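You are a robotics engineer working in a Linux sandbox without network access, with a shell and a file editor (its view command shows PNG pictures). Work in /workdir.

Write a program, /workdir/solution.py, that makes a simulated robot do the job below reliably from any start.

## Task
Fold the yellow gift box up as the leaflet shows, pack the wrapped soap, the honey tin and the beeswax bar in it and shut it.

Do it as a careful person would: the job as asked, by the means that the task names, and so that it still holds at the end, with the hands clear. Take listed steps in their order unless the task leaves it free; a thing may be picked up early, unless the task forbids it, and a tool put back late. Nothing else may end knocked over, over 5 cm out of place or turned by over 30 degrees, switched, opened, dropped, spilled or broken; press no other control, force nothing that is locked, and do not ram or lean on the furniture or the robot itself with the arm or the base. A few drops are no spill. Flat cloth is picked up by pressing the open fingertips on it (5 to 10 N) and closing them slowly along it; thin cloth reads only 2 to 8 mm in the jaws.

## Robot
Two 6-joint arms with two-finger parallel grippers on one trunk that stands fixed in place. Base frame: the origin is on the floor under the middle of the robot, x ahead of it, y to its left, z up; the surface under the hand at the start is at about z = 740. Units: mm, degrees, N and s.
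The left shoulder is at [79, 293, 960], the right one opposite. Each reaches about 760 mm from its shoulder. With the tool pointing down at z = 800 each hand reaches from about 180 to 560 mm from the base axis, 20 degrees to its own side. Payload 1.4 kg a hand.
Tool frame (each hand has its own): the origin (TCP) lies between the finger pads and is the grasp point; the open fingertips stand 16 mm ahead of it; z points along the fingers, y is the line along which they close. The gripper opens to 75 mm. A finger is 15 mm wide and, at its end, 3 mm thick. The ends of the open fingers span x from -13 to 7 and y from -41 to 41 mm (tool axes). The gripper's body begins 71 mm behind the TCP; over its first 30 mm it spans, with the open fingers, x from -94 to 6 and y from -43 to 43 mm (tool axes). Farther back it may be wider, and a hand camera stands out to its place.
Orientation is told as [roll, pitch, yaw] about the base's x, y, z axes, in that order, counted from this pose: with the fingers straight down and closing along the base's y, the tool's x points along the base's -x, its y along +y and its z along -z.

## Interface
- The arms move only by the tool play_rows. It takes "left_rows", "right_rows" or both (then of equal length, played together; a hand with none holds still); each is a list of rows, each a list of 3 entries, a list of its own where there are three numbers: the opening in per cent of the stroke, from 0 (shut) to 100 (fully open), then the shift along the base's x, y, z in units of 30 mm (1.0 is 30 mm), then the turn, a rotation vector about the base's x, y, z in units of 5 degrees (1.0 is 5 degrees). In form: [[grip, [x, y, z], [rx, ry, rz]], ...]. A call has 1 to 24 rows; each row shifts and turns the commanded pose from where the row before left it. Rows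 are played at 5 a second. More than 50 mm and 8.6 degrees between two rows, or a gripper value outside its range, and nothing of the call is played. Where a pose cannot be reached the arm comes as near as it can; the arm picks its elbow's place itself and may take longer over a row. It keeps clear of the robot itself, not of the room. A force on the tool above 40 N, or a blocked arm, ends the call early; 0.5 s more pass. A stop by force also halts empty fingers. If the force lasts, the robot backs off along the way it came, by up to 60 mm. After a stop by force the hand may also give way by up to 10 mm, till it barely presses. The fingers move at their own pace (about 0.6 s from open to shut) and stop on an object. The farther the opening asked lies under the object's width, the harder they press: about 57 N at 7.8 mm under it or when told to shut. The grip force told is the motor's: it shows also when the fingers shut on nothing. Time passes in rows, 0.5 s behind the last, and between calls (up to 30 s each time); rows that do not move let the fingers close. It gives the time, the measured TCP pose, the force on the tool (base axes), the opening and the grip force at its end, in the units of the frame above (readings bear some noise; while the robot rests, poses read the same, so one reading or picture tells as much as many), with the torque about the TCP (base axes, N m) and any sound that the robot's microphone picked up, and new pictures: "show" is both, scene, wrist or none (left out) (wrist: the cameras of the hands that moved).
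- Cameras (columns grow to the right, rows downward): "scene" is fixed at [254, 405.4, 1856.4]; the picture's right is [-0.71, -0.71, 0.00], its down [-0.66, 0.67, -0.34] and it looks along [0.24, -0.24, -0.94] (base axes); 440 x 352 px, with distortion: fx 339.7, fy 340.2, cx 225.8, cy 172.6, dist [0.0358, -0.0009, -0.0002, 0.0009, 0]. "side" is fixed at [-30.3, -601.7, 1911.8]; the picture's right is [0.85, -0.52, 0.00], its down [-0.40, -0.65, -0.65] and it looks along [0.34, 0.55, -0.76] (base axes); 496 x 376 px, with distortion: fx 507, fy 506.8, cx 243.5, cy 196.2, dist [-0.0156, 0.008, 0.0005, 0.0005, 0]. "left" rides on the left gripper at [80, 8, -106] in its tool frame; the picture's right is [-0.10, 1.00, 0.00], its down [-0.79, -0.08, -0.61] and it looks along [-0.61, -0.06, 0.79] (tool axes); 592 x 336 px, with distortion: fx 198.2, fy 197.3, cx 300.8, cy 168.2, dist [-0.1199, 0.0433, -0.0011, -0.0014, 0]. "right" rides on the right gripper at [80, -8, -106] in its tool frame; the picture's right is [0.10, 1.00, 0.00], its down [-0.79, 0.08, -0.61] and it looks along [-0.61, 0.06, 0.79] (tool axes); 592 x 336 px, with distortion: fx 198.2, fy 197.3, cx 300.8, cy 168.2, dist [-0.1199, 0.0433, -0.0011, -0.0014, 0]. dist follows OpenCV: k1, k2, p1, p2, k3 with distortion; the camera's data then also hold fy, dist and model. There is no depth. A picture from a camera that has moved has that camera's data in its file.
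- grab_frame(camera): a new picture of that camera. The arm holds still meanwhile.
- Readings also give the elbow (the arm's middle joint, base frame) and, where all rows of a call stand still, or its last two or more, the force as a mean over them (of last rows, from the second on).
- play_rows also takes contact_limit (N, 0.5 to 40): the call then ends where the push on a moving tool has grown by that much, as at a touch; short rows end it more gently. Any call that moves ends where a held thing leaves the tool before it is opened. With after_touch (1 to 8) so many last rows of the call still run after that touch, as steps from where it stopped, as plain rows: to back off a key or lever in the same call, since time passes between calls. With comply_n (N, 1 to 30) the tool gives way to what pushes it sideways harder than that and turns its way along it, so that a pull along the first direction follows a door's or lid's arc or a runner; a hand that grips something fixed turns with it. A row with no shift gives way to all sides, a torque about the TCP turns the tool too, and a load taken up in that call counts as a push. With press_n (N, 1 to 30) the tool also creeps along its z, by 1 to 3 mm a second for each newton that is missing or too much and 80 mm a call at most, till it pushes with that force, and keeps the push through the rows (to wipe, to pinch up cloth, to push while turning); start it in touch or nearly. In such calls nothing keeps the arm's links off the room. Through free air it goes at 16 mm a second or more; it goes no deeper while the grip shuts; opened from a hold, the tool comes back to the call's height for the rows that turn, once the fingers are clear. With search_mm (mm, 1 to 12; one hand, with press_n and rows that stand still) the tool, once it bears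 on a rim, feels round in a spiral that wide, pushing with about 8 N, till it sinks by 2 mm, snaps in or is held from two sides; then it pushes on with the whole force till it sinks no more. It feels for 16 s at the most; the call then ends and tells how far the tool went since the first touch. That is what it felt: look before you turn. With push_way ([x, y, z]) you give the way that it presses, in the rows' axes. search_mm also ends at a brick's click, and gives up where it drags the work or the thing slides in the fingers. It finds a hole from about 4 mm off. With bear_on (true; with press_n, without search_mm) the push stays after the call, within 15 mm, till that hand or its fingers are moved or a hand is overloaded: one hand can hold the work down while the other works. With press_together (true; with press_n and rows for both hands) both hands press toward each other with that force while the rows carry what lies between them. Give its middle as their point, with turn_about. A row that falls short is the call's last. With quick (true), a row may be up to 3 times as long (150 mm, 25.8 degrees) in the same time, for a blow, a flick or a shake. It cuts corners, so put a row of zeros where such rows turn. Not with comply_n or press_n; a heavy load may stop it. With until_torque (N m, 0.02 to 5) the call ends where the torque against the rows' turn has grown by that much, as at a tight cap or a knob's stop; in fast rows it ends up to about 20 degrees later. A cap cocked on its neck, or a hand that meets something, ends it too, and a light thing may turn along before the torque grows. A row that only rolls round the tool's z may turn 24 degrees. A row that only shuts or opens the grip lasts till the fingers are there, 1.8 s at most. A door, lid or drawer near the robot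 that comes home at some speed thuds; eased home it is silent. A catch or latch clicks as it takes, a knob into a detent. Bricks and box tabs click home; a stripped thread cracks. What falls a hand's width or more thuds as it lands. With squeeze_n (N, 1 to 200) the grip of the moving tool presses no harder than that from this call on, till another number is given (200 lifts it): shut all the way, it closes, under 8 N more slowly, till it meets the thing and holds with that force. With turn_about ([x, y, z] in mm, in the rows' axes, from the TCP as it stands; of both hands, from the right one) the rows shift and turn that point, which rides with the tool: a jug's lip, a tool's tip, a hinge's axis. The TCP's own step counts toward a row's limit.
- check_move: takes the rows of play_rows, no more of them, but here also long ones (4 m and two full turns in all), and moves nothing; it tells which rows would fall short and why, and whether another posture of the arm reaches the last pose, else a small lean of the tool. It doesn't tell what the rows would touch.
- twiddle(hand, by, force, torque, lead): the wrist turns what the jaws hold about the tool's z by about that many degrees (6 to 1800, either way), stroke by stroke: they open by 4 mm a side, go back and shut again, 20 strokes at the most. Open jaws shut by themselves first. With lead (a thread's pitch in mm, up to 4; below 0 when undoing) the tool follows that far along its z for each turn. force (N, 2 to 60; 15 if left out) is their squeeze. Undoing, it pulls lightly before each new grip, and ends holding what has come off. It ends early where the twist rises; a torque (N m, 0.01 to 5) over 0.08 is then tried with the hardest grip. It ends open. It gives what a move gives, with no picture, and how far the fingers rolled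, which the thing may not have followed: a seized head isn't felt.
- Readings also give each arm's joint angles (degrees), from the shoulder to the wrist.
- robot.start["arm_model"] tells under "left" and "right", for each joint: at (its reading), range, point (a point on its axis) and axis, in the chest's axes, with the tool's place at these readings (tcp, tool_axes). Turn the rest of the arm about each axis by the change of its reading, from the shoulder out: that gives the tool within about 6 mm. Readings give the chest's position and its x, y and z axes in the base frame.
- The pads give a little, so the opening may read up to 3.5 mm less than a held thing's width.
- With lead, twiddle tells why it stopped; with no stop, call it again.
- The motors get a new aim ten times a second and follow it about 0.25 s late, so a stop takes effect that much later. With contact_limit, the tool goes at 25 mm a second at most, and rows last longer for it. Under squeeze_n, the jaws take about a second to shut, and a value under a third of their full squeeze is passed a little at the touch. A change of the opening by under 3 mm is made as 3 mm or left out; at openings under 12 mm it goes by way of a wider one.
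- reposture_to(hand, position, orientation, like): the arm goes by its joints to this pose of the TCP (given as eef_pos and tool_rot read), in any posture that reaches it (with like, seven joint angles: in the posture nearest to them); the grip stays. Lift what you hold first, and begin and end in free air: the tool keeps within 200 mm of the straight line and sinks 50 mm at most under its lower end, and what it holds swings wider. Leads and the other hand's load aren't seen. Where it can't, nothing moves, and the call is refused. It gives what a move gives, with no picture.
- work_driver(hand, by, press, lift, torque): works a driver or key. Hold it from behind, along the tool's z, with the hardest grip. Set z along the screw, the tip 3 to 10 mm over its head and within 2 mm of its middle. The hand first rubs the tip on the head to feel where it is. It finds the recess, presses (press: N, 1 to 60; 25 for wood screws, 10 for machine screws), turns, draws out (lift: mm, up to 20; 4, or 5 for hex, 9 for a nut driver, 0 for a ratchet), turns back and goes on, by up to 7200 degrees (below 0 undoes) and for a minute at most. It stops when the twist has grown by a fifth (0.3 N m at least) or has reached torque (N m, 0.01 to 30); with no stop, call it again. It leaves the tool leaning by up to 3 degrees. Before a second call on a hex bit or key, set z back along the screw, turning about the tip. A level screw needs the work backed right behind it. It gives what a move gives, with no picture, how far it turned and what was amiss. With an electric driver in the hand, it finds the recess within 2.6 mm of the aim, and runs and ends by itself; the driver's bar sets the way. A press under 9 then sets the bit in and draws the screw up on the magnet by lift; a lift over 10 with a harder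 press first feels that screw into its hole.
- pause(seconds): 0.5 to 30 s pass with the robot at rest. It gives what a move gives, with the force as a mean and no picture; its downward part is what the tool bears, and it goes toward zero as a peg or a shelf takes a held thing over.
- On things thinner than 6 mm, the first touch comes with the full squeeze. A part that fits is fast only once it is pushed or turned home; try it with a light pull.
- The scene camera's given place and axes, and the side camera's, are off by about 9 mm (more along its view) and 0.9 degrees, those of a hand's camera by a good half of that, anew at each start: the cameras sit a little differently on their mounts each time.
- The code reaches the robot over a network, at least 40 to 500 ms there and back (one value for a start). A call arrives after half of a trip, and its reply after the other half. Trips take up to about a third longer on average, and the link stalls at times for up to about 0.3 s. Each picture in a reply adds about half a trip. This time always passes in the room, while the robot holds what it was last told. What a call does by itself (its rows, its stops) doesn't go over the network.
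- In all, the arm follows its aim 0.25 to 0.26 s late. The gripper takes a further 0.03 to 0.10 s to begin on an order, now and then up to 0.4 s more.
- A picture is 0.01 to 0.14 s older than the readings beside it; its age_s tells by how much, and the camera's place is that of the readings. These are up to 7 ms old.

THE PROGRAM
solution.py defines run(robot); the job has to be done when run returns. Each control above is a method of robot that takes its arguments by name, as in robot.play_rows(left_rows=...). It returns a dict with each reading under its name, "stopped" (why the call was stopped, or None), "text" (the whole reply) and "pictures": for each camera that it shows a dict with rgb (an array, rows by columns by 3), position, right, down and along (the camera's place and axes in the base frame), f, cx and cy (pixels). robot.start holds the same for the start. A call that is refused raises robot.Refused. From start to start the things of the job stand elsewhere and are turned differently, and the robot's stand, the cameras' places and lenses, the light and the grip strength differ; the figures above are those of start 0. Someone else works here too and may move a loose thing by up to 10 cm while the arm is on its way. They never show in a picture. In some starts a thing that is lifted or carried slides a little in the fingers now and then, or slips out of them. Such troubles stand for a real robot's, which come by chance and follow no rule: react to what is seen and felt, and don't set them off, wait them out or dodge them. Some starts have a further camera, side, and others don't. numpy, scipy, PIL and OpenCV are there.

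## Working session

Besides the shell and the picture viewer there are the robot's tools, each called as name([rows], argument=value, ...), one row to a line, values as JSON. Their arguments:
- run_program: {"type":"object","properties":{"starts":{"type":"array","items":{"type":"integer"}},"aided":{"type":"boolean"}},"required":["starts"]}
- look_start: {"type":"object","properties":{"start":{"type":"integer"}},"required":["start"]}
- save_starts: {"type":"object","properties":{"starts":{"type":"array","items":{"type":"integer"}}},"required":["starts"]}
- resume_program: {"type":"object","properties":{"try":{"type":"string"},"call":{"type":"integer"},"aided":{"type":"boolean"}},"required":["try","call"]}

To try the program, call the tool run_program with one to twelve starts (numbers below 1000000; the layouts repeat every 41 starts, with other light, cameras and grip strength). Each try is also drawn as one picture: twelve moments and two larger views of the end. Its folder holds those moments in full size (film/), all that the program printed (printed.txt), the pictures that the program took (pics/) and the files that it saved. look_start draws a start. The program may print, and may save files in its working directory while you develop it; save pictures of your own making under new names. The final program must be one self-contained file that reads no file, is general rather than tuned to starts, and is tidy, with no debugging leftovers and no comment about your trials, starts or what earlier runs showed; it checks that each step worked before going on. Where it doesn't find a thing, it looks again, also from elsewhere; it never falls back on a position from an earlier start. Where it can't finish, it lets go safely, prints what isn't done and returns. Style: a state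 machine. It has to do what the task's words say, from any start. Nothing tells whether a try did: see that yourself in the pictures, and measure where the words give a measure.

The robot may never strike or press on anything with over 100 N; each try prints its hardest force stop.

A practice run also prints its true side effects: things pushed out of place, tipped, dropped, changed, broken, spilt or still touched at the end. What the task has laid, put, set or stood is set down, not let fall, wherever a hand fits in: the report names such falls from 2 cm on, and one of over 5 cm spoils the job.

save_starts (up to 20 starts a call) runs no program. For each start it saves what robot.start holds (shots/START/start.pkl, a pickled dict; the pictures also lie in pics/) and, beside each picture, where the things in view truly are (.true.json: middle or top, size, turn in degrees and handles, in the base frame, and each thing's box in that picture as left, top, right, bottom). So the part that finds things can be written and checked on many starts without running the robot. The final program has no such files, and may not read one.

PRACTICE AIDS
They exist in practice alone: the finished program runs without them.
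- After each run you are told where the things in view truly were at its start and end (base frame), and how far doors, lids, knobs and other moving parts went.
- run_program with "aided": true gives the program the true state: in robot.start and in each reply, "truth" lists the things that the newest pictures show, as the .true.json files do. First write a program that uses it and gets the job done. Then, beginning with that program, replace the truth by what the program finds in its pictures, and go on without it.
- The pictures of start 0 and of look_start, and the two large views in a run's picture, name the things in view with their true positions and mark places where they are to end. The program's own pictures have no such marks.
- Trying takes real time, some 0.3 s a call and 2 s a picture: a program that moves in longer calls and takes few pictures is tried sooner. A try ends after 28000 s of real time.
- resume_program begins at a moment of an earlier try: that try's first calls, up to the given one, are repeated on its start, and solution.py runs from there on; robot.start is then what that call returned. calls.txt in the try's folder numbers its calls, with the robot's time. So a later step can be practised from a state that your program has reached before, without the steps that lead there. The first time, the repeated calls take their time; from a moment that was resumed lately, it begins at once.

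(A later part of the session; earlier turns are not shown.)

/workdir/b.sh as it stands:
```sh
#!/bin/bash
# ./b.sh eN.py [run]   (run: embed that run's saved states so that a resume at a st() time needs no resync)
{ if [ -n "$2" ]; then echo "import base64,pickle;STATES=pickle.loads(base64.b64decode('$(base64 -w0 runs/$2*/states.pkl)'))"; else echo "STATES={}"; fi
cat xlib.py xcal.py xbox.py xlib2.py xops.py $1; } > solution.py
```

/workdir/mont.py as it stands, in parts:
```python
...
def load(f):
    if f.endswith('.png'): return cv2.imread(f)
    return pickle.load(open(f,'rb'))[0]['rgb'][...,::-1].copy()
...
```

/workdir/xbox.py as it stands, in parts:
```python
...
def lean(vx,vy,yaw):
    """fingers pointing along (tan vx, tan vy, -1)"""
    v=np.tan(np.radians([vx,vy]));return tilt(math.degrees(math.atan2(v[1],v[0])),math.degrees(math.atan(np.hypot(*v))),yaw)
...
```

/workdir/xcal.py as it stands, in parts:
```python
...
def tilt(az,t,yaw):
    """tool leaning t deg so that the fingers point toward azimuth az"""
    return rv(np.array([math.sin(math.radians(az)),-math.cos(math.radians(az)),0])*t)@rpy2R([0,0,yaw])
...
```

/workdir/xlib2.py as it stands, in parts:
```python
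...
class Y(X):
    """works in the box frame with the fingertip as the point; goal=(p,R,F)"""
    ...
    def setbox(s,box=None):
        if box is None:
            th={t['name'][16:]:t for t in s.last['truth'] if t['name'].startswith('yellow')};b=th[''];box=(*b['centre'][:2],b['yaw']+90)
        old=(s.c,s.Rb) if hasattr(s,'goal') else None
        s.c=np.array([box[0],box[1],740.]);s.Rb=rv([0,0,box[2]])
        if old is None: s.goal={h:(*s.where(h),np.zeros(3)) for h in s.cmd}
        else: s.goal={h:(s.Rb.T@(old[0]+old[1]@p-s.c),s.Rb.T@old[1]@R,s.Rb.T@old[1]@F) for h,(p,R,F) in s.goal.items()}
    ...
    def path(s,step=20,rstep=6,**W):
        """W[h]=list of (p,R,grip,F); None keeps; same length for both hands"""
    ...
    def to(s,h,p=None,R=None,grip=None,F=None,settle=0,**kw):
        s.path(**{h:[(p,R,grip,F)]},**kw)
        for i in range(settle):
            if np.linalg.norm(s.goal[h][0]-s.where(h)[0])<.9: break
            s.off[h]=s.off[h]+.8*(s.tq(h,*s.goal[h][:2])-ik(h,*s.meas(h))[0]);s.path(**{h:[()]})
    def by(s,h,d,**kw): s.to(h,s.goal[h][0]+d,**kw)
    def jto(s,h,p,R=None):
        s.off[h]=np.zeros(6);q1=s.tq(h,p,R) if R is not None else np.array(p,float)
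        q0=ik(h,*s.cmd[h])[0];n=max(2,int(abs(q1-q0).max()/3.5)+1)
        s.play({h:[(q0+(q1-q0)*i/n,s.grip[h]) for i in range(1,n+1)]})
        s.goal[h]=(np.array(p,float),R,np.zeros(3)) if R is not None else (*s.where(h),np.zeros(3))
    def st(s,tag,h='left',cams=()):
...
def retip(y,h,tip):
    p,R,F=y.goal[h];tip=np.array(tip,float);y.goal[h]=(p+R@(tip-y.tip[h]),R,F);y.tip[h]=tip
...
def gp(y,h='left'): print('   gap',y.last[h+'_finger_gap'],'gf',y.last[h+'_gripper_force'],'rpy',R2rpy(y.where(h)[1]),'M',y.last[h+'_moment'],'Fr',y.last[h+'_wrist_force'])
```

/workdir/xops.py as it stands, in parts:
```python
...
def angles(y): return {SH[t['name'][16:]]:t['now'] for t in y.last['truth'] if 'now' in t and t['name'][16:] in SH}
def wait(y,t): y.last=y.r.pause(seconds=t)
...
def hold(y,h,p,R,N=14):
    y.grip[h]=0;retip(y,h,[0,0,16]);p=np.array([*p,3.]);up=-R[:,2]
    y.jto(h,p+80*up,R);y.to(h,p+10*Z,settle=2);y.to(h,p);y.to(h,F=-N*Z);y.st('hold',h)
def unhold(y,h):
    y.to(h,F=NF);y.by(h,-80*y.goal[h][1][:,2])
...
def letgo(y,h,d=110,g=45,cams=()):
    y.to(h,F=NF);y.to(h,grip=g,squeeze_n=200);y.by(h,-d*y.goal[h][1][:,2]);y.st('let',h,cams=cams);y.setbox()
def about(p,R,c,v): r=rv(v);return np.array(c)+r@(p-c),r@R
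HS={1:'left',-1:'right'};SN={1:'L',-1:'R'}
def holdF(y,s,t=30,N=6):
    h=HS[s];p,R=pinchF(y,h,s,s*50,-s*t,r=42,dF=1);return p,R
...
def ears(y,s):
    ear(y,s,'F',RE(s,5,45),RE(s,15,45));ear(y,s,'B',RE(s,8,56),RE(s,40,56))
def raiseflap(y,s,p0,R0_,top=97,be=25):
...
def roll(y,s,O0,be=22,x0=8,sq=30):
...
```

resume_program(try="029_start0", call=180, aided=true)

```text
start 0: the program ran to its end; ended at 341 s after 14 calls; force stops 0; side effects: none; picture: runs/031_start0/film.png
truly, at the start (base frame, mm): yellow gift box middle [371.0, 201.0, 741.0], turned -100.0 degrees; wrapped soap middle [510.0, -228.0, 756.0], turned -108.0 degrees; yellow gift box inside top [375.0, 200.0, 743.0], turned -100.0 degrees; honey tin middle [338.0, -181.0, 757.0], turned -105.0 degrees; beeswax bar middle [425.0, -204.0, 756.0], turned -101.0 degrees; goods board middle [425.0, -204.0, 744.0], turned -105.0 degrees; yellow gift box front wall middle [284.0, 216.0, 741.0], turned to 0.0 degrees (shut 90.0, open 0.0); yellow gift box back wall middle [458.0, 186.0, 741.0], turned to -0.0 degrees (shut 90.0, open 0.0); yellow gift box right outer wall middle [349.0, 78.0, 741.0], turned to -0.0 degrees (shut 90.0, open 0.0); yellow gift box right front ear middle [267.0, 110.0, 741.0], turned to -0.0 degrees (shut 90.0, open 0.0); yellow gift box right back ear middle [437.0, 80.0, 741.0], turned to 0.0 degrees (shut 90.0, open 0.0); yellow gift box left front ear middle [304.0, 322.0, 741.0], turned to -0.0 degrees (shut 90.0, open 0.0); yellow gift box left outer wall middle [392.0, 324.0, 741.0], turned to -0.0 degrees (shut 90.0, open 0.0); yellow gift box right wall top middle [342.0, 39.0, 741.0], turned to 0.0 degrees (shut 90.0, open 0.0);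 yellow gift box left back ear middle [474.0, 292.0, 741.0], turned to 0.0 degrees (shut 90.0, open 0.0); yellow gift box left wall top middle [399.0, 363.0, 741.0], turned to 0.0 degrees (shut 90.0, open 0.0)
truly, at the end (base frame, mm): yellow gift box middle [438.0, 167.0, 741.0], turned -81.0 degrees; wrapped soap middle [510.0, -228.0, 756.0], turned -108.0 degrees; yellow gift box inside top [442.0, 167.0, 743.0], turned -81.0 degrees; honey tin middle [338.0, -181.0, 757.0], turned -105.0 degrees; beeswax bar middle [425.0, -204.0, 756.0], turned -101.0 degrees; yellow gift box left inner wall middle [422.0, 265.0, 818.0], turned to 54.5 degrees (shut 90.0, open 0.0); yellow gift box left front ear middle [389.0, 248.0, 780.0], turned to 81.5 degrees (shut 90.0, open 0.0); yellow gift box left wall top middle [416.0, 298.0, 802.0], turned to 53.3 degrees (shut 90.0, open 0.0); yellow gift box left outer wall middle [420.0, 277.0, 770.0], turned to 50.9 degrees (shut 90.0, open 0.0); yellow gift box left back ear middle [470.0, 265.0, 783.0], turned to 72.6 degrees (shut 90.0, open 0.0); yellow gift box right front ear middle [398.0, 51.0, 776.0], turned to -1.3 degrees (shut 90.0, open 0.0); yellow gift box front wall middle [381.0, 157.0, 777.0], turned to 79.9 degrees (shut 90.0, open 0.0); yellow gift box left lid wing middle [526.0, 287.0, 850.0], turned to 1.2 degrees (shut 90.0, open 0.0); yellow gift box right outer wall middle [458.0, 43.0, 742.0], turned to 0.3 degrees (shut 90.0, open 0.0); yellow gift box back wall middle [505.0, 178.0, 774.0], turned to 63.1 degrees (shut 90.0, open 0.0); yellow gift box right lid wing middle [558.0, 81.0, 852.0], turned to 6.4 degrees (shut 90.0, open 0.0)
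truly, parts that move: yellow gift box front wall turns from 90 (shut) to 0 (open) degrees: 0 at the start, 0 to 90.9 on the way, 79.9 at the end; yellow gift box back wall turns from 90 (shut) to 0 (open) degrees: -0 at the start, -0 to 63.1 on the way, 63.1 at the end; yellow gift box right outer wall turns from 90 (shut) to 0 (open) degrees: -0 at the start, -0 to 0.4 on the way, 0.3 at the end; yellow gift box right front ear turns from 90 (shut) to 0 (open) degrees: -0 at the start, -1.3 to -0 on the way, -1.3 at the end; yellow gift box right back ear turns from 90 (shut) to 0 (open) degrees: 0 at the start, 0 to 0.1 on the way, 0.1 at the end; yellow gift box left front ear turns from 90 (shut) to 0 (open) degrees: -0 at the start, -0 to 90 on the way, 81.5 at the end; yellow gift box left outer wall turns from 90 (shut) to 0 (open) degrees: -0 at the start, -0 to 90.3 on the way, 50.9 at the end; yellow gift box right wall top turns from 90 (shut) to 0 (open) degrees: 0 at the start, 0 to 1.1 on the way, 1.1 at the end
restored
321.5_sq l [11.1 79.5 27.4] goal [ 8. 85. 24.] F [ 0.9  0.4 -3.1] B=63.1 F=90.9 LBe=89.3 LFe=89.5 LI=86.4 LO=89.7 LT=81.5 LW=1.2 RFe=-1.3 RO=0.4 (439, 166, 741, 9, 0)
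   gap 19.5 gf 14.9 rpy [ -0.9 -22.6   0.4] M [-0.27, -0.01, 0.03] Fr [2.9, -0.5, 2.2]
322.4_sq l [11.2 79.8 27.2] goal [ 8. 85. 24.] F [ 0.9  0.4 -3.1] B=63.1 F=90.9 LBe=89.5 LFe=89.5 LI=91.4 LO=90.0 LT=77.9 LW=1.2 RFe=-1.3 RO=0.4 (439, 166, 741, 9, 0)
   gap 18.0 gf 16.5 rpy [ -1.  -22.5   0.6] M [-0.29, -0.05, 0.02] Fr [-3.7, 0.6, 3.8]
323.7_sq10 l [11.  79.9 27.3] goal [ 8. 85. 24.] F [ 1.   0.4 -3.2] B=63.1 F=90.9 LBe=89.6 LFe=89.5 LI=93.3 LO=90.0 LT=76.6 LW=1.2 RFe=-1.3 RO=0.4 (439, 166, 741, 9, 0)
   gap 17.7 gf 9.7 rpy [ -0.9 -22.5   0.5] M [-0.25, -0.03, 0.02] Fr [-0.2, -0.3, 4.0]
325.0_sq6 l [11.  80.  27.3] goal [ 8. 85. 24.] F [ 1.   0.3 -3.2] B=63.1 F=90.9 LBe=89.5 LFe=89.5 LI=93.4 LO=89.9 LT=76.7 LW=1.2 RFe=-1.3 RO=0.4 (439, 166, 741, 9, 0)
   gap 17.7 gf 9.3 rpy [ -0.9 -22.5   0.5] M [-0.21, -0.01, 0.07] Fr [-0.6, -0.4, 4.8]
326.3_sq4 l [10.9 80.  27.3] goal [ 8. 85. 24.] F [ 1.   0.3 -3.2] B=63.1 F=90.9 LBe=89.2 LFe=89.5 LI=93.5 LO=89.5 LT=77.0 LW=1.2 RFe=-1.3 RO=0.4 (439, 166, 741, 9, 0)
   gap 17.4 gf 5.5 rpy [ -0.8 -22.5   0.5] M [-0.12, 0.05, 0.0] Fr [-0.5, 0.4, 4.1]
327.6_sq2 l [11.  80.2 27.3] goal [ 8. 85. 24.] F [ 1.   0.2 -3.3] B=63.1 F=90.9 LBe=89.2 LFe=89.4 LI=93.5 LO=89.4 LT=77.1 LW=1.2 RFe=-1.3 RO=0.4 (439, 166, 741, 9, 0)
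   gap 17.4 gf 5.6 rpy [ -0.7 -22.5   0.5] M [-0.13, 0.05, -0.03] Fr [0.2, 0.9, 3.6]
328.9_sq1 l [11.  80.2 27.3] goal [ 8. 85. 24.] F [ 1.   0.2 -3.3] B=63.1 F=90.9 LBe=89.1 LFe=89.4 LI=93.5 LO=89.4 LT=77.1 LW=1.2 RFe=-1.3 RO=0.4 (439, 166, 741, 9, 0)
   gap 17.4 gf 4.8 rpy [ -0.7 -22.5   0.5] M [-0.13, 0.03, 0.02] Fr [-0.6, 0.3, 3.7]
330.2_r8 l [ 9.9 81.5 25.4] goal [ 8. 85. 24.] F [ 0.5  0.4 -1.8] B=63.1 F=90.9 LBe=88.9 LFe=89.4 LI=87.1 LO=89.0 LT=77.6 LW=1.2 RFe=-1.3 RO=0.4 (439, 166, 741, 9, 0)
331.9_r9 l [-27.5  85.4 102.7] goal [-25.7  85.  107.4] F [-0.6  0.1  1.9] B=63.1 F=90.9 LBe=72.7 LFe=87.0 LI=54.5 LO=51.1 LT=53.3 RFe=-1.3 RT=1.1 (438, 167, 741, 9, 0)
336.6_let r [ -54.6 -104.8  130.8] goal [ -54.2 -101.6  138.7] F [-0.4 -0.8  1.6] B=63.1 F=79.9 LBe=72.6 LFe=81.5 LI=54.5 LO=50.9 LT=53.3 LW=1.2 RFe=-1.3 RW=6.4 (438, 167, 741, 9, 0)
341.3_end l [-27.   85.2 103.1] goal [-25.7  85.  107.4] F [-0.6  0.1  1.8] B=63.1 F=79.9 LBe=72.6 LFe=81.5 LI=54.5 LO=50.9 LT=53.3 LW=1.2 RFe=-1.3 RW=6.4 (438, 167, 741, 9, 0)
```

```bash
cd /workdir; cat > e15.py <<'E'
def run(robot):
    y=Y(robot);h='left';s=1
    y.to(h,[8,85,28],grip=0,squeeze_n=200);y.st('sq',h);gp(y,h)
    y.path(left=[()]);y.st('sq',h);gp(y,h)
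    for f in(20,10,6,3):
        y.path(left=[(),(),()],squeeze_n=f);y.st('sq%d'%f,h);gp(y,h)
    for f in(5,10,15):
        y.to(h,F=-f*Z);y.st('dn%d'%f,h);gp(y,h)
    y.to(h,F=NF);y.to(h,grip=40,squeeze_n=200);y.st('r8',h);y.by(h,-90*y.goal[h][1][:,2]);y.st('r9',h,cams=[h])
    letgo(y,'right');wait(y,4);y.st('end')
E
./b.sh e15.py 029
```

```text
(no output)
```

resume_program(try="029_start0", call=180, aided=true)

```text
start 0: the program ran to its end; ended at 346 s after 17 calls; force stops 0; side effects: none; picture: runs/032_start0/film.png
truly, at the start (base frame, mm): yellow gift box middle [371.0, 201.0, 741.0], turned -100.0 degrees; wrapped soap middle [510.0, -228.0, 756.0], turned -108.0 degrees; yellow gift box inside top [375.0, 200.0, 743.0], turned -100.0 degrees; honey tin middle [338.0, -181.0, 757.0], turned -105.0 degrees; beeswax bar middle [425.0, -204.0, 756.0], turned -101.0 degrees; goods board middle [425.0, -204.0, 744.0], turned -105.0 degrees; yellow gift box front wall middle [284.0, 216.0, 741.0], turned to 0.0 degrees (shut 90.0, open 0.0); yellow gift box back wall middle [458.0, 186.0, 741.0], turned to -0.0 degrees (shut 90.0, open 0.0); yellow gift box right outer wall middle [349.0, 78.0, 741.0], turned to -0.0 degrees (shut 90.0, open 0.0); yellow gift box right front ear middle [267.0, 110.0, 741.0], turned to -0.0 degrees (shut 90.0, open 0.0); yellow gift box right back ear middle [437.0, 80.0, 741.0], turned to 0.0 degrees (shut 90.0, open 0.0); yellow gift box left front ear middle [304.0, 322.0, 741.0], turned to -0.0 degrees (shut 90.0, open 0.0); yellow gift box left outer wall middle [392.0, 324.0, 741.0], turned to -0.0 degrees (shut 90.0, open 0.0); yellow gift box right wall top middle [342.0, 39.0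, 741.0], turned to 0.0 degrees (shut 90.0, open 0.0); yellow gift box left back ear middle [474.0, 292.0, 741.0], turned to 0.0 degrees (shut 90.0, open 0.0); yellow gift box left wall top middle [399.0, 363.0, 741.0], turned to 0.0 degrees (shut 90.0, open 0.0)
truly, at the end (base frame, mm): yellow gift box middle [438.0, 166.0, 741.0], turned -81.0 degrees; wrapped soap middle [510.0, -228.0, 756.0], turned -108.0 degrees; yellow gift box inside top [442.0, 167.0, 743.0], turned -81.0 degrees; honey tin middle [338.0, -181.0, 757.0], turned -105.0 degrees; beeswax bar middle [425.0, -204.0, 756.0], turned -101.0 degrees; yellow gift box left wall top middle [425.0, 250.0, 815.0], turned to 80.3 degrees (shut 90.0, open 0.0); yellow gift box left front ear middle [397.0, 246.0, 776.0], turned to 89.5 degrees (shut 90.0, open 0.0); yellow gift box left inner wall middle [425.0, 247.0, 780.0], turned to 99.0 degrees (shut 90.0, open 0.0); yellow gift box left outer wall middle [424.0, 254.0, 778.0], turned to 89.7 degrees (shut 90.0, open 0.0); yellow gift box left back ear middle [471.0, 258.0, 783.0], turned to 89.3 degrees (shut 90.0, open 0.0); yellow gift box right front ear middle [405.0, 52.0, 777.0], turned to -1.3 degrees (shut 90.0, open 0.0); yellow gift box front wall middle [388.0, 158.0, 778.0], turned to 90.6 degrees (shut 90.0, open 0.0); yellow gift box left lid wing middle [527.0, 286.0, 850.0], turned to 1.2 degrees (shut 90.0, open 0.0); yellow gift box right outer wall middle [459.0, 43.0, 742.0], turned to 0.3 degrees (shut 90.0, open 0.0); yellow gift box back wall middle [506.0, 177.0, 774.0], turned to 63.1 degrees (shut 90.0, open 0.0); yellow gift box right lid wing middle [558.0, 81.0, 852.0], turned to 6.4 degrees (shut 90.0, open 0.0)
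truly, parts that move: yellow gift box front wall turns from 90 (shut) to 0 (open) degrees: 0 at the start, 0 to 90.9 on the way, 90.6 at the end; yellow gift box back wall turns from 90 (shut) to 0 (open) degrees: -0 at the start, -0 to 63.1 on the way, 63.1 at the end; yellow gift box right outer wall turns from 90 (shut) to 0 (open) degrees: -0 at the start, -0 to 0.4 on the way, 0.3 at the end; yellow gift box right front ear turns from 90 (shut) to 0 (open) degrees: -0 at the start, -1.3 to -0 on the way, -1.3 at the end; yellow gift box right back ear turns from 90 (shut) to 0 (open) degrees: 0 at the start, 0 to 0.1 on the way, 0.1 at the end; yellow gift box left front ear turns from 90 (shut) to 0 (open) degrees: -0 at the start, -0 to 89.5 on the way, 89.5 at the end; yellow gift box left outer wall turns from 90 (shut) to 0 (open) degrees: -0 at the start, -0 to 90 on the way, 89.7 at the end; yellow gift box right wall top turns from 90 (shut) to 0 (open) degrees: 0 at the start, 0 to 1.1 on the way, 1.1 at the end
[ -0.1 -22.6  -0. ] M [0.04, 0.25, -0.06] Fr [1.8, 0.1, 0.5]
323.7_sq20 l [11.3 83.4 28.4] goal [ 8. 85. 28.] F [-0.4  0.  -0.5] B=63.1 F=90.8 LBe=89.5 LFe=89.5 LI=110.5 LO=90.0 LT=69.5 LW=1.2 RFe=-1.3 (439, 166, 742, 9, 0)
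   gap 8.7 gf 22.7 rpy [ -0.1 -22.7  -0. ] M [0.02, 0.27, -0.03] Fr [2.0, -0.9, 3.2]
325.0_sq10 l [11.3 83.1 28.3] goal [ 8. 85. 28.] F [-0.2 -0.  -0.9] B=63.1 F=90.8 LBe=89.5 LFe=89.5 LI=110.4 LO=90.0 LT=69.6 LW=1.2 RFe=-1.3 (439, 166, 741, 9, 0)
   gap 9.0 gf 12.3 rpy [  0.  -22.6  -0.1] M [-0.03, -0.12, -0.01] Fr [-2.0, 0.4, 1.1]
326.3_sq6 l [11.3 83.2 28.4] goal [ 8. 85. 28.] F [-0.3 -0.  -0.7] B=63.1 F=90.8 LBe=89.5 LFe=89.5 LI=110.4 LO=90.0 LT=69.7 LW=1.2 RFe=-1.3 (439, 166, 741, 9, 0)
   gap 9.3 gf 6.2 rpy [  0.  -22.7  -0.1] M [-0.01, 0.13, -0.02] Fr [2.0, 1.0, 1.8]
327.6_sq3 l [11.3 83.2 28.4] goal [ 8. 85. 28.] F [-0.3 -0.  -0.7] B=63.1 F=90.8 LBe=89.5 LFe=89.5 LI=110.3 LO=90.0 LT=69.7 LW=1.2 RFe=-1.3 (439, 166, 741, 9, 0)
   gap 9.3 gf 6.9 rpy [  0.  -22.7  -0.1] M [0.01, 0.15, -0.06] Fr [1.9, -0.3, 1.1]
328.7_dn5 l [10.7 83.2 27.8] goal [ 8. 85. 28.] F [-0.2 -0.  -5.5] B=63.1 F=90.8 LBe=89.5 LFe=89.5 LI=110.2 LO=90.0 LT=69.9 LW=1.2 RFe=-1.3 (439, 166, 741, 9, 0)
   gap 9.3 gf 6.4 rpy [  0.  -22.5  -0.1] M [0.0, -0.06, -0.05] Fr [-1.4, 0.7, 4.6]
330.3_dn10 l [10.1 84.4 26.2] goal [ 8. 85. 28.] F [-0.5 -0.1 -9.3] B=63.1 F=90.8 LBe=89.4 LFe=89.5 LI=103.5 LO=89.8 LT=76.8 LW=1.2 RFe=-1.3 (439, 166, 741, 9, 0)
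   gap 9.3 gf 6.0 rpy [  0.2 -22.4  -0.1] M [-0.02, 0.01, -0.06] Fr [0.3, 0.3, 7.6]
TEXT ['heard: click']
331.4_dn15 l [ 7.1 85.  19.1] goal [ 8. 85. 28.] F [-2.5  0.4 -9. ] B=63.1 F=90.8 LBe=89.4 LFe=89.5 LI=99.7 LO=89.8 LT=80.6 LW=1.2 RFe=-1.3 (439, 166, 741, 9, 0)
   gap 9.3 gf 7.0 rpy [  0.4 -21.8  -0.4] M [0.03, 0.03, -0.03] Fr [2.2, 0.3, 8.0]
334.4_r8 l [ 6.4 84.9 21.9] goal [ 8. 85. 28.] F [-1.2  0.2  3.2] B=63.1 F=90.8 LBe=89.3 LFe=89.5 LI=99.0 LO=89.7 LT=80.3 LW=1.2 RFe=-1.3 (439, 166, 741, 9, 0)
336.2_r9 l [-27.8  85.6 105.9] goal [-25.7  85.  111.4] F [-0.6  0.1  2.1] B=63.1 F=90.8 LBe=89.3 LFe=89.5 LI=99.0 LO=89.7 LT=80.3 RFe=-1.3 RT=1.1 (439, 166, 741, 9, 0)
340.8_let r [ -55.5 -102.8  131.7] goal [ -54.2 -101.6  138.7] F [-0.3 -0.9  1.9] B=63.1 F=90.6 LBe=89.3 LFe=89.5 LI=99.0 LO=89.7 LT=80.3 LW=1.2 RFe=-1.3 RW=6.4 (438, 166, 741, 9, 0)
345.4_end l [-27.2  86.2 106.2] goal [-25.6  86.  111.4] F [-0.6  0.1  2. ] B=63.1 F=90.6 LBe=89.3 LFe=89.5 LI=99.0 LO=89.7 LT=80.3 LW=1.2 RFe=-1.3 RW=6.4 (438, 166, 741, 9, 0)
```

```bash
cd /workdir
grep -E "^(50|125|135|front|end)" runs/017_start0/printed.txt | cut -c1-200; grep -E "^(115|135|back|let|end)" runs/022_start0/printed.txt | cut -c1-220; sed -n 25,47p runs/017_start0/calls.txt | tr '\n' ';'
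```

```text
50 l [-118.6   34.    36.5] goal [-95.2  35.   47.6] F [ 3.8 -1.6 -0.7] F=31.1 (406, 179, 741, -9, 0)
125 l [-42.8  32.9  70.7] goal [-20.   35.   54.5] F [ 5.2 -3.5 -9.5] F=101.5 (406, 179, 741, -9, 0)
135 l [-13.2  35.6  46.6] goal [-9.6 35.  46.5] F [ 3.4 -0.2 -3. ] F=135.1 LFe=-1.0 RFe=-1.0 (406, 179, 741, -9, 0)
135 l [-12.9  36.   46.6] goal [-9.6 35.  46.5] F [ 3.4 -0.3 -3. ] F=135.3 LFe=-1.7 RFe=-1.7 (406, 179, 741, -9, 0)
front l [-99.   35.4 111.2] goal [-100.   35.  110.] F [ 0.2 -0.7 -1.4] F=79.7 LFe=-1.4 RFe=-1.4 (406, 179, 741, -9, 0)
end l [-99.   35.3 111.2] goal [-100.   35.  110.] F [ 0.1 -0.6 -1.3] F=79.7 LFe=-1.4 RFe=-1.4 (406, 179, 741, -9, 0)
let l [-70.8  28.8 147.2] goal [-70.6  30.  150.3] F [-0.6  0.3  1.4] B=0.8 F=79.6 LFe=-1.3 LO=0.9 LW=1.4 RFe=-1.4 RW=3.7 (433, 293, 746, -30, 4)
115 r [  0.8 -93.5 118.6] goal [ -2.  -92.  116.1] F [-1.7  1.4  1.3] LBe=1.3 LFe=-1.3 LI=1.1 LO=0.7 LT=1.3 LW=1.3 Lid=6.8 RFe=-1.4 RW=1.5 (430, 294, 743, -30, 1)
115 r [ -1.  -93.5 117.9] goal [ -2.  -92.  116.1] F [-1.3  4.5 -0.2] LBe=1.3 LFe=-1.3 LI=1.1 LO=0.7 LT=1.3 LW=1.3 Lid=5.5 RFe=-1.4 RW=1.3 (430, 294, 743, -30, 1)
135 r [-37.  -92.6  93.8] goal [-37.9 -92.   90.9] F [-1.8  1.5  0.5] LFe=-1.3 LI=1.1 LO=0.4 LT=1.3 LW=1.3 Lid=5.1 RFe=-1.4 RW=1.7 (430, 294, 742, -30, 0)
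135 r [-37.2 -92.4  93.4] goal [-37.9 -92.   90.9] F [-1.6  2.7 -0.7] LFe=-1.3 LI=1.1 LO=0.4 LT=1.3 LW=1.3 Lid=5.1 RFe=-1.4 RW=1.6 (430, 294, 742, -31, 0)
135 r [-37.7 -92.3  93.7] goal [-37.9 -92.   90.9] F [-1.6  2.7 -0.7] LFe=-1.3 LI=1.1 LO=0.5 LT=1.3 LW=1.3 Lid=4.7 RFe=-1.4 RW=1.6 (430, 294, 742, -31, 1)
back r [ 73.4 -93.9 125.4] goal [ 73.5 -92.  126.1] F [-0.2 -0.3  0.4] B=78.0 LBe=-0.7 LFe=-1.3 LI=1.1 LO=0.6 LT=1.3 Lid=2.0 RW=0.9 (432, 294, 743, -30, 1)
let r [  77.3 -165.1  150.4] goal [  78.2 -167.2  153. ] F [ 0.  -4.1  2.2] B=72.9 F=79.5 LBe=-0.7 LFe=-1.3 LI=1.1 LT=1.3 LW=1.3 RW=6.3 (432, 294, 742, -30, 0)
end l [-49.5 166.6  66. ] goal [-50.1 169.9  73.7] F [-0.1  0.6  0.7] F=79.5 LBe=-0.7 LFe=-1.3 LI=1.1 LT=1.3 LW=1.3 RW=6.3 (432, 294, 741, -30, 0)
25 46.0 s play_rows;26 48.0 s play_rows;27 53.5 s play_rows;28 56.8 s play_rows;29 60.9 s play_rows;30 62.8 s play_rows;31 63.7 s play_rows;32 64.6 s play_rows;33 65.5 s play_rows;34 67.4 s play_rows;35 68.9 s play_rows;36 69.8 s play_rows;37 70.7 s play_rows;38 71.8 s play_rows;39 73.3 s play_rows;40 75.8 s play_rows;41 76.9 s play_rows;42 85.6 s pause;43 86.8 s play_rows;44 89.2 s play_rows;45 89.3 s grab_frame;46 91.3 s play_rows;47 93.2 s play_rows;
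```

```bash
cd /workdir; cat > e16.py <<'E'
def run(robot):
    y=Y(robot);y.setbox();h='left';y.grip[h]=0
    R=lambda t:lean(t,-15,70)
    def P(a,r=62):
        t=math.radians(a);return np.array([-51.5-r*math.cos(t)-5*math.sin(t),35,2+r*math.sin(t)-3*math.cos(t)])
    Fn=lambda a,f:f*np.array([math.sin(math.radians(a)),0,math.cos(math.radians(a))])
    y.to(h,P(60),R(10))
    hold(y,'right',(10,-140),tilt(85,35,0));y.setbox()
    y.path(left=[(P(a),R(max(0,(110-a)/2.4)),None,Fn(a,(a-70)/25)) for a in(80,95,110,125,135)]);y.st('135')
    for a,f in((142,3.5),(150,4),(155,6),(158,10)):
        y.to(h,P(a),F=Fn(a,f));y.st(str(a))
    wait(y,6);y.st('held')
    y.to(h,F=NF);y.path(left=[(P(a),) for a in(120,100,80)]+[([-100,35,110],)]);y.st('front');wait(y,5);y.st('front')
    unhold(y,'right');y.st('end')
E
./b.sh e16.py
```

```text
(no output)
```

resume_program(try="017_start0", call=47, aided=true)

```text
start 0: the program ran to its end; ended at 131 s after 19 calls; force stops 0; side effects: none; picture: runs/033_start0/film.png
truly, at the start (base frame, mm): yellow gift box middle [371.0, 201.0, 741.0], turned -100.0 degrees; wrapped soap middle [510.0, -228.0, 756.0], turned -108.0 degrees; yellow gift box inside top [375.0, 200.0, 743.0], turned -100.0 degrees; honey tin middle [338.0, -181.0, 757.0], turned -105.0 degrees; beeswax bar middle [425.0, -204.0, 756.0], turned -101.0 degrees; goods board middle [425.0, -204.0, 744.0], turned -105.0 degrees; yellow gift box front wall middle [284.0, 216.0, 741.0], turned to 0.0 degrees (shut 90.0, open 0.0); yellow gift box back wall middle [458.0, 186.0, 741.0], turned to -0.0 degrees (shut 90.0, open 0.0); yellow gift box right outer wall middle [349.0, 78.0, 741.0], turned to -0.0 degrees (shut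 90.0, open 0.0); yellow gift box right front ear middle [267.0, 110.0, 741.0], turned to -0.0 degrees (shut 90.0, open 0.0); yellow gift box right back ear middle [437.0, 80.0, 741.0], turned to 0.0 degrees (shut 90.0, open 0.0); yellow gift box left front ear middle [304.0, 322.0, 741.0], turned to -0.0 degrees (shut 90.0, open 0.0); yellow gift box left outer wall middle [392.0, 324.0, 741.0], turned to -0.0 degrees (shut 90.0, open 0.0); yellow gift box right wall top middle [342.0, 39.0, 741.0], turned to 0.0 degrees (shut 90.0, open 0.0); yellow gift box left back ear middle [474.0, 292.0, 741.0], turned to 0.0 degrees (shut 90.0, open 0.0); yellow gift box left wall top middle [399.0, 363.0, 741.0], turned to 0.0 degrees (shut 90.0, open 0.0)
truly, at the end (base frame, mm): yellow gift box middle [406.0, 179.0, 742.0], turned -99.0 degrees; wrapped soap middle [510.0, -228.0, 756.0], turned -108.0 degrees; yellow gift box inside top [410.0, 179.0, 743.0], turned -99.0 degrees; honey tin middle [338.0, -181.0, 757.0], turned -105.0 degrees; beeswax bar middle [425.0, -204.0, 756.0], turned -101.0 degrees; yellow gift box right inner wall middle [373.0, -22.0, 742.0], turned to -0.0 degrees (shut 90.0, open 0.0); yellow gift box right wall top middle [380.0, 16.0, 742.0], turned to 0.2 degrees (shut 90.0, open 0.0); yellow gift box right outer wall middle [386.0, 56.0, 741.0], turned to -0.0 degrees (shut 90.0, open 0.0); yellow gift box front wall middle [354.0, 188.0, 778.0], turned to 88.2 degrees (shut 90.0, open 0.0); yellow gift box right front ear middle [332.0, 83.0, 776.0], turned to -12.2 degrees (shut 90.0, open 0.0); yellow gift box left front ear middle [367.0, 294.0, 776.0], turned to -12.2 degrees (shut 90.0, open 0.0); yellow gift box right back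 ear middle [474.0, 59.0, 742.0], turned to 0.0 degrees (shut 90.0, open 0.0); yellow gift box left outer wall middle [427.0, 303.0, 741.0], turned to -0.0 degrees (shut 90.0, open 0.0); yellow gift box right lid wing middle [561.0, 49.0, 742.0], turned to 0.0 degrees (shut 90.0, open 0.0); yellow gift box left wall top middle [433.0, 342.0, 741.0], turned to -0.0 degrees (shut 90.0, open 0.0); goods board middle [425.0, -204.0, 744.0], turned -105.0 degrees
truly, parts that move: yellow gift box front wall turns from 90 (shut) to 0 (open) degrees: 0 at the start, 0 to 148.7 on the way, 88.2 at the end; yellow gift box back wall turns from 90 (shut) to 0 (open) degrees: -0 at the start, -0.3 to -0 on the way, -0 at the end; yellow gift box right outer wall turns from 90 (shut) to 0 (open) degrees: -0 at the start, -0 to -0 on the way, -0 at the end; yellow gift box right front ear turns from 90 (shut) to 0 (open) degrees: -0 at the start, -27.8 to -0 on the way, -12.2 at the end; yellow gift box right back ear turns from 90 (shut) to 0 (open) degrees: 0 at the start, 0 to 0 on the way, 0 at the end; yellow gift box left front ear turns from 90 (shut) to 0 (open) degrees: -0 at the start, -27.8 to -0 on the way, -12.2 at the end; yellow gift box left outer wall turns from 90 (shut) to 0 (open) degrees: -0 at the start, -0 to -0 on the way, -0 at the end; yellow gift box right wall top turns from 90 (shut) to 0 (open) degrees: 0 at the start, 0 to 0.2 on the way, 0.2 at the end
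104.3_hold r [  10.5 -142.    -0.2] goal [  10. -140.    3.] F [ -0.3  -0.2 -12.6] F=79.7 LFe=-1.4 RFe=-1.4 (406, 179, 742, -9, 0)
106.7_135 l [-13.2  35.5  47.9] goal [-11.2  35.   48. ] F [ 1.7  0.2 -0.7] F=134.6 LFe=-1.4 RFe=-1.4 (406, 179, 741, -9, 0)
107.5_142 l [-10.9  36.4  45.4] goal [-5.7 35.  42.5] F [ 3.4 -1.1 -4.8] F=137.2 LFe=-2.4 RFe=-2.9 (406, 179, 741, -9, 0)
108.5_150 l [-8.9 36.3 42.9] goal [-0.3 35.  35.6] F [ 4.3 -1.9 -7.7] F=139.7 LFe=-5.3 RFe=-5.8 (406, 179, 741, -9, 0)
109.3_155 l [-7.3 36.6 40.1] goal [ 2.6 35.  30.9] F [  5.   -2.1 -10.1] F=142.1 LFe=-9.4 RFe=-9.5 (406, 179, 741, -9, 0)
110.5_158 l [-5.1 36.6 37.2] goal [ 4.1 35.  28. ] F [  6.3  -2.2 -14.4] F=144.9 LFe=-16.4 RFe=-16.4 (406, 179, 741, -9, 0)
117.2_held l [-2.9 36.6 34.2] goal [ 4.1 35.  28. ] F [  5.7  -1.7 -13.2] F=148.7 LFe=-27.8 RFe=-27.8 (406, 179, 741, -9, 0)
121.4_front l [-97.3  33.3 110.6] goal [-100.   35.  110.] F [-0.2  0.6  0.3] F=88.2 LFe=-12.2 RFe=-12.2 (406, 179, 742, -9, 0)
127.1_front l [-97.4  33.3 110.5] goal [-100.   35.  110.] F [-0.2  0.6  0.4] F=88.2 LFe=-12.2 RFe=-12.2 (406, 179, 742, -9, 0)
130.6_end l [-97.5  33.4 110.5] goal [-100.   35.  110.] F [-0.2  0.6  0.3] F=88.2 LFe=-12.2 RFe=-12.2 (406, 179, 742, -9, 0)
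```

```bash
cd /workdir
cat lay.py | head -40; python3 - <<'E'
import json,glob,math
for i in range(40):
    th={}
    for f in glob.glob('shots/%d/pics/*.true.json'%i):
        th.update({t['name']:t for t in json.load(open(f))['things']})
    b=th['yellow gift box'];g=th.get('goods board')
    print(i,[int(v) for v in b['centre'][:2]],int((b['yaw']+90+180)%360-180),g and ([int(v) for v in g['centre'][:2]],int(g['yaw'])),[n for n in th if not n.startswith('yellow') and n not in('goods board','wrapped soap','honey tin','beeswax bar')],end=' | ' if i%2==0 else '\n')
E
```

```text
from xlib import *
import json,glob
ims=[]
for i in range(40):
    s=pickle.load(open('shots/%d/start.pkl'%i,'rb'));p=s['pictures']['scene'];K,D,Rc,C=cam_model(p)
    X_,Y_=np.meshgrid(np.arange(1000,50,-5.),np.arange(750,-600,-5.),indexing='ij')
    uv=proj(np.c_[X_.ravel(),Y_.ravel(),np.full(X_.size,742)],K,D,Rc,C).astype(np.float32)
    im=cv2.remap(p['rgb'][...,::-1],uv[:,0].reshape(X_.shape),uv[:,1].reshape(X_.shape),cv2.INTER_LINEAR)
    f=lambda x,y:(int((750-y)/5),int((1000-x)/5))
    cv2.line(im,f(1000,0),f(50,0),(255,255,255),1);cv2.line(im,f(400,750),f(400,-600),(255,255,255),1)
    for y in(300,-300): cv2.circle(im,f(60,y),106,(255,128,0),1)
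    cv2.putText(im,str(i),(3,14),0,.5,(255,0,0),2);ims.append(im)
    th={}
    for g in glob.glob('shots/%d/pics/*.true.json'%i):
        for t in json.load(open(g))['things']: th[t['name']]=t
ims+=[ims[0]*0]*2
cv2.imwrite('v/a.png',np.vstack([np.hstack(ims[j*7:j*7+7]) for j in range(6)]))
0 [371, 201] -10 ([425, -204], -105) [] | 1 [472, 358] -40 ([458, -123], -35) []
2 [486, 298] 13 ([556, -150], 17) [] | 3 [480, 241] -42 None []
4 [368, 257] -15 None [] | 5 [330, 183] -23 None []
6 [388, 292] -11 None [] | 7 [465, 347] -10 None []
8 [428, 118] -15 ([413, -287], -77) [] | 9 [295, 354] -8 ([322, -91], -71) []
10 [391, 277] 32 None [] | 11 [312, 239] 2 ([458, -90], -7) []
12 [366, 196] 8 None [] | 13 [467, 259] -51 ([380, -199], -14) []
14 [446, 287] -17 ([443, -131], 169) [] | 15 [376, 353] -17 None []
16 [362, 196] -6 None [] | 17 [316, 134] 25 None []
18 [470, 228] -19 None [] | 19 [496, 274] -28 ([510, -173], 80) []
20 [437, 162] -16 ([573, -199], 110) [] | 21 [475, 221] -4 None []
22 [435, 96] -3 ([494, -328], 32) [] | 23 [302, 236] -25 None []
24 [387, 228] 6 ([455, -229], -179) [] | 25 [464, 156] 32 None []
26 [479, 261] -30 ([615, -131], 109) [] | 27 [375, 217] -3 None []
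28 [410, 41] 3 None [] | 29 [372, 303] -16 ([375, -123], -121) []
30 [453, 84] -2 ([598, -325], 25) [] | 31 [436, 206] 7 None []
32 [341, 86] 28 ([415, -289], -72) [] | 33 [426, 292] 6 None []
34 [362, 209] 3 ([373, -194], -16) [] | 35 [326, 305] -20 ([370, -52], 81) []
36 [339, 215] 3 None [] | 37 [364, 47] 0 None []
38 [352, 236] -13 None [] | 39 [471, 218] -12 None []
```

View /workdir/v/a.png

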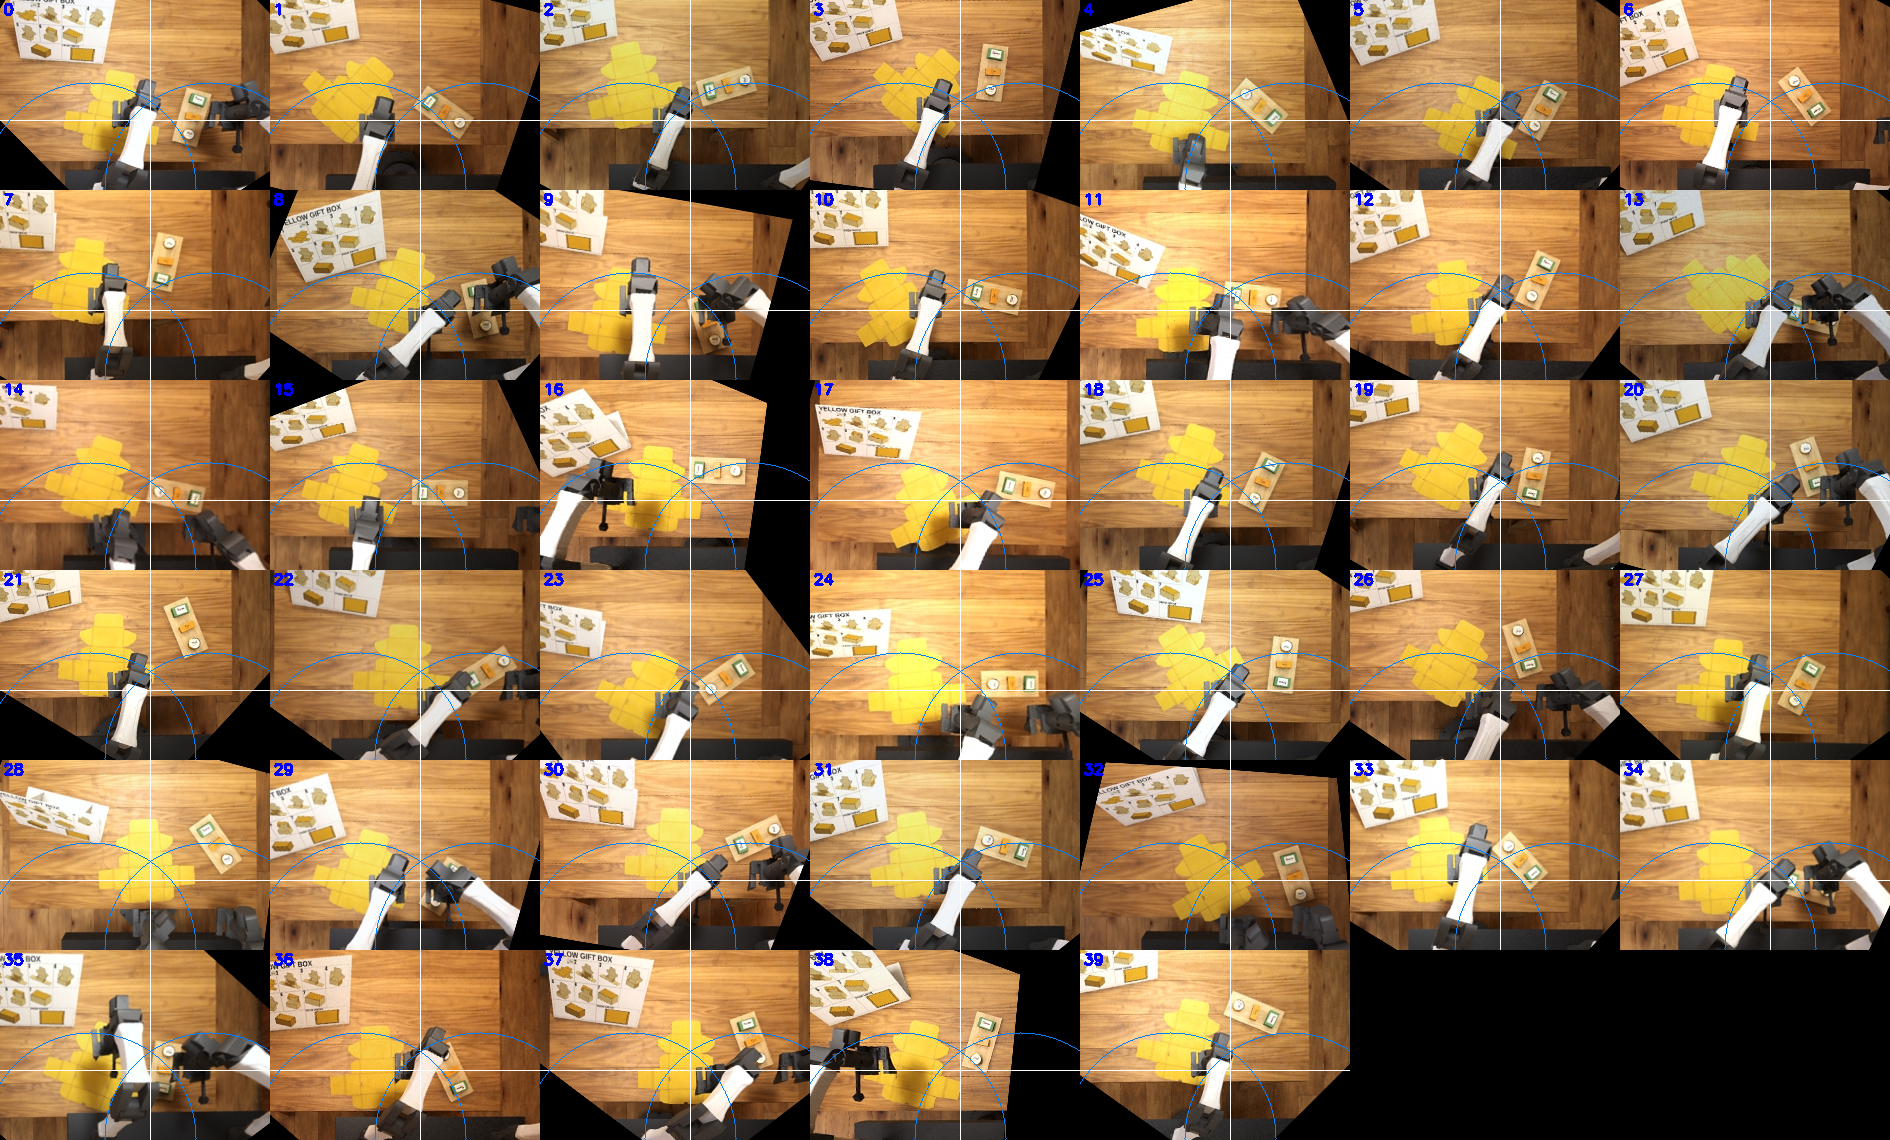

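```bash
cd /workdir
cat >> xops.py <<'E'
def latch(y,s,x0):
    h=HS[s]
    y.to(h,[x0,s*85,28],grip=0,squeeze_n=200);y.st('sq',h);gp(y,h)
    for f in(10,3): y.path(**{h:[(),(),()]},squeeze_n=f)
    y.st('eased',h);gp(y,h)
    y.to(h,F=-15*Z);y.st('dn',h);gp(y,h)
    y.to(h,F=NF);y.to(h,grip=40,squeeze_n=200);y.by(h,-100*y.goal[h][1][:,2]);y.st('latched',h)
def earhold(y,s,B0,pit=40):
    h=HS[s];y.grip[h]=60;retip(y,h,[0,0,16])
    G=lambda B:about(np.array([20,s*84.9,40.]),tilt(0,pit,0),[51.5,0,1.5],[0,90-B,0])
    p,R=G(B0);y.jto(h,p-110*R[:,2]-[0,s*6,0],R);y.to(h,p-50*R[:,2]-[0,s*6,0],settle=1);y.to(h,p-[0,s*6,0]);y.to(h,p,grip=0,squeeze_n=40);y.st('earpinch',h);gp(y,h)
    for B in(70,76,82,88,92):
        if B>B0: y.to(h,*G(B),F=-Z*(B-65)/3);y.st('B%d'%B,h)
E
cat > e17.py <<'E'
def run(robot):
    y=Y(robot);y.setbox()
    p0,R0_=holdF(y,1);y.to('left',F=-8*Z)
    ears(y,-1)
    earhold(y,-1,angles(y).get('B',60))
    y.to('right',F=-15*Z);y.st('push','right')
    letgo(y,'right')
    raiseflap(y,-1,p0,R0_,top=92)
    roll(y,-1,45,be=30,x0=5);latch(y,-1,5)
    letgo(y,'left',cams=['left','right'])
E
./b.sh e17.py 032; tail -2 runs/032_start0/calls.txt
```

```text
196 340.8 s play_rows
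197 345.4 s pause
```

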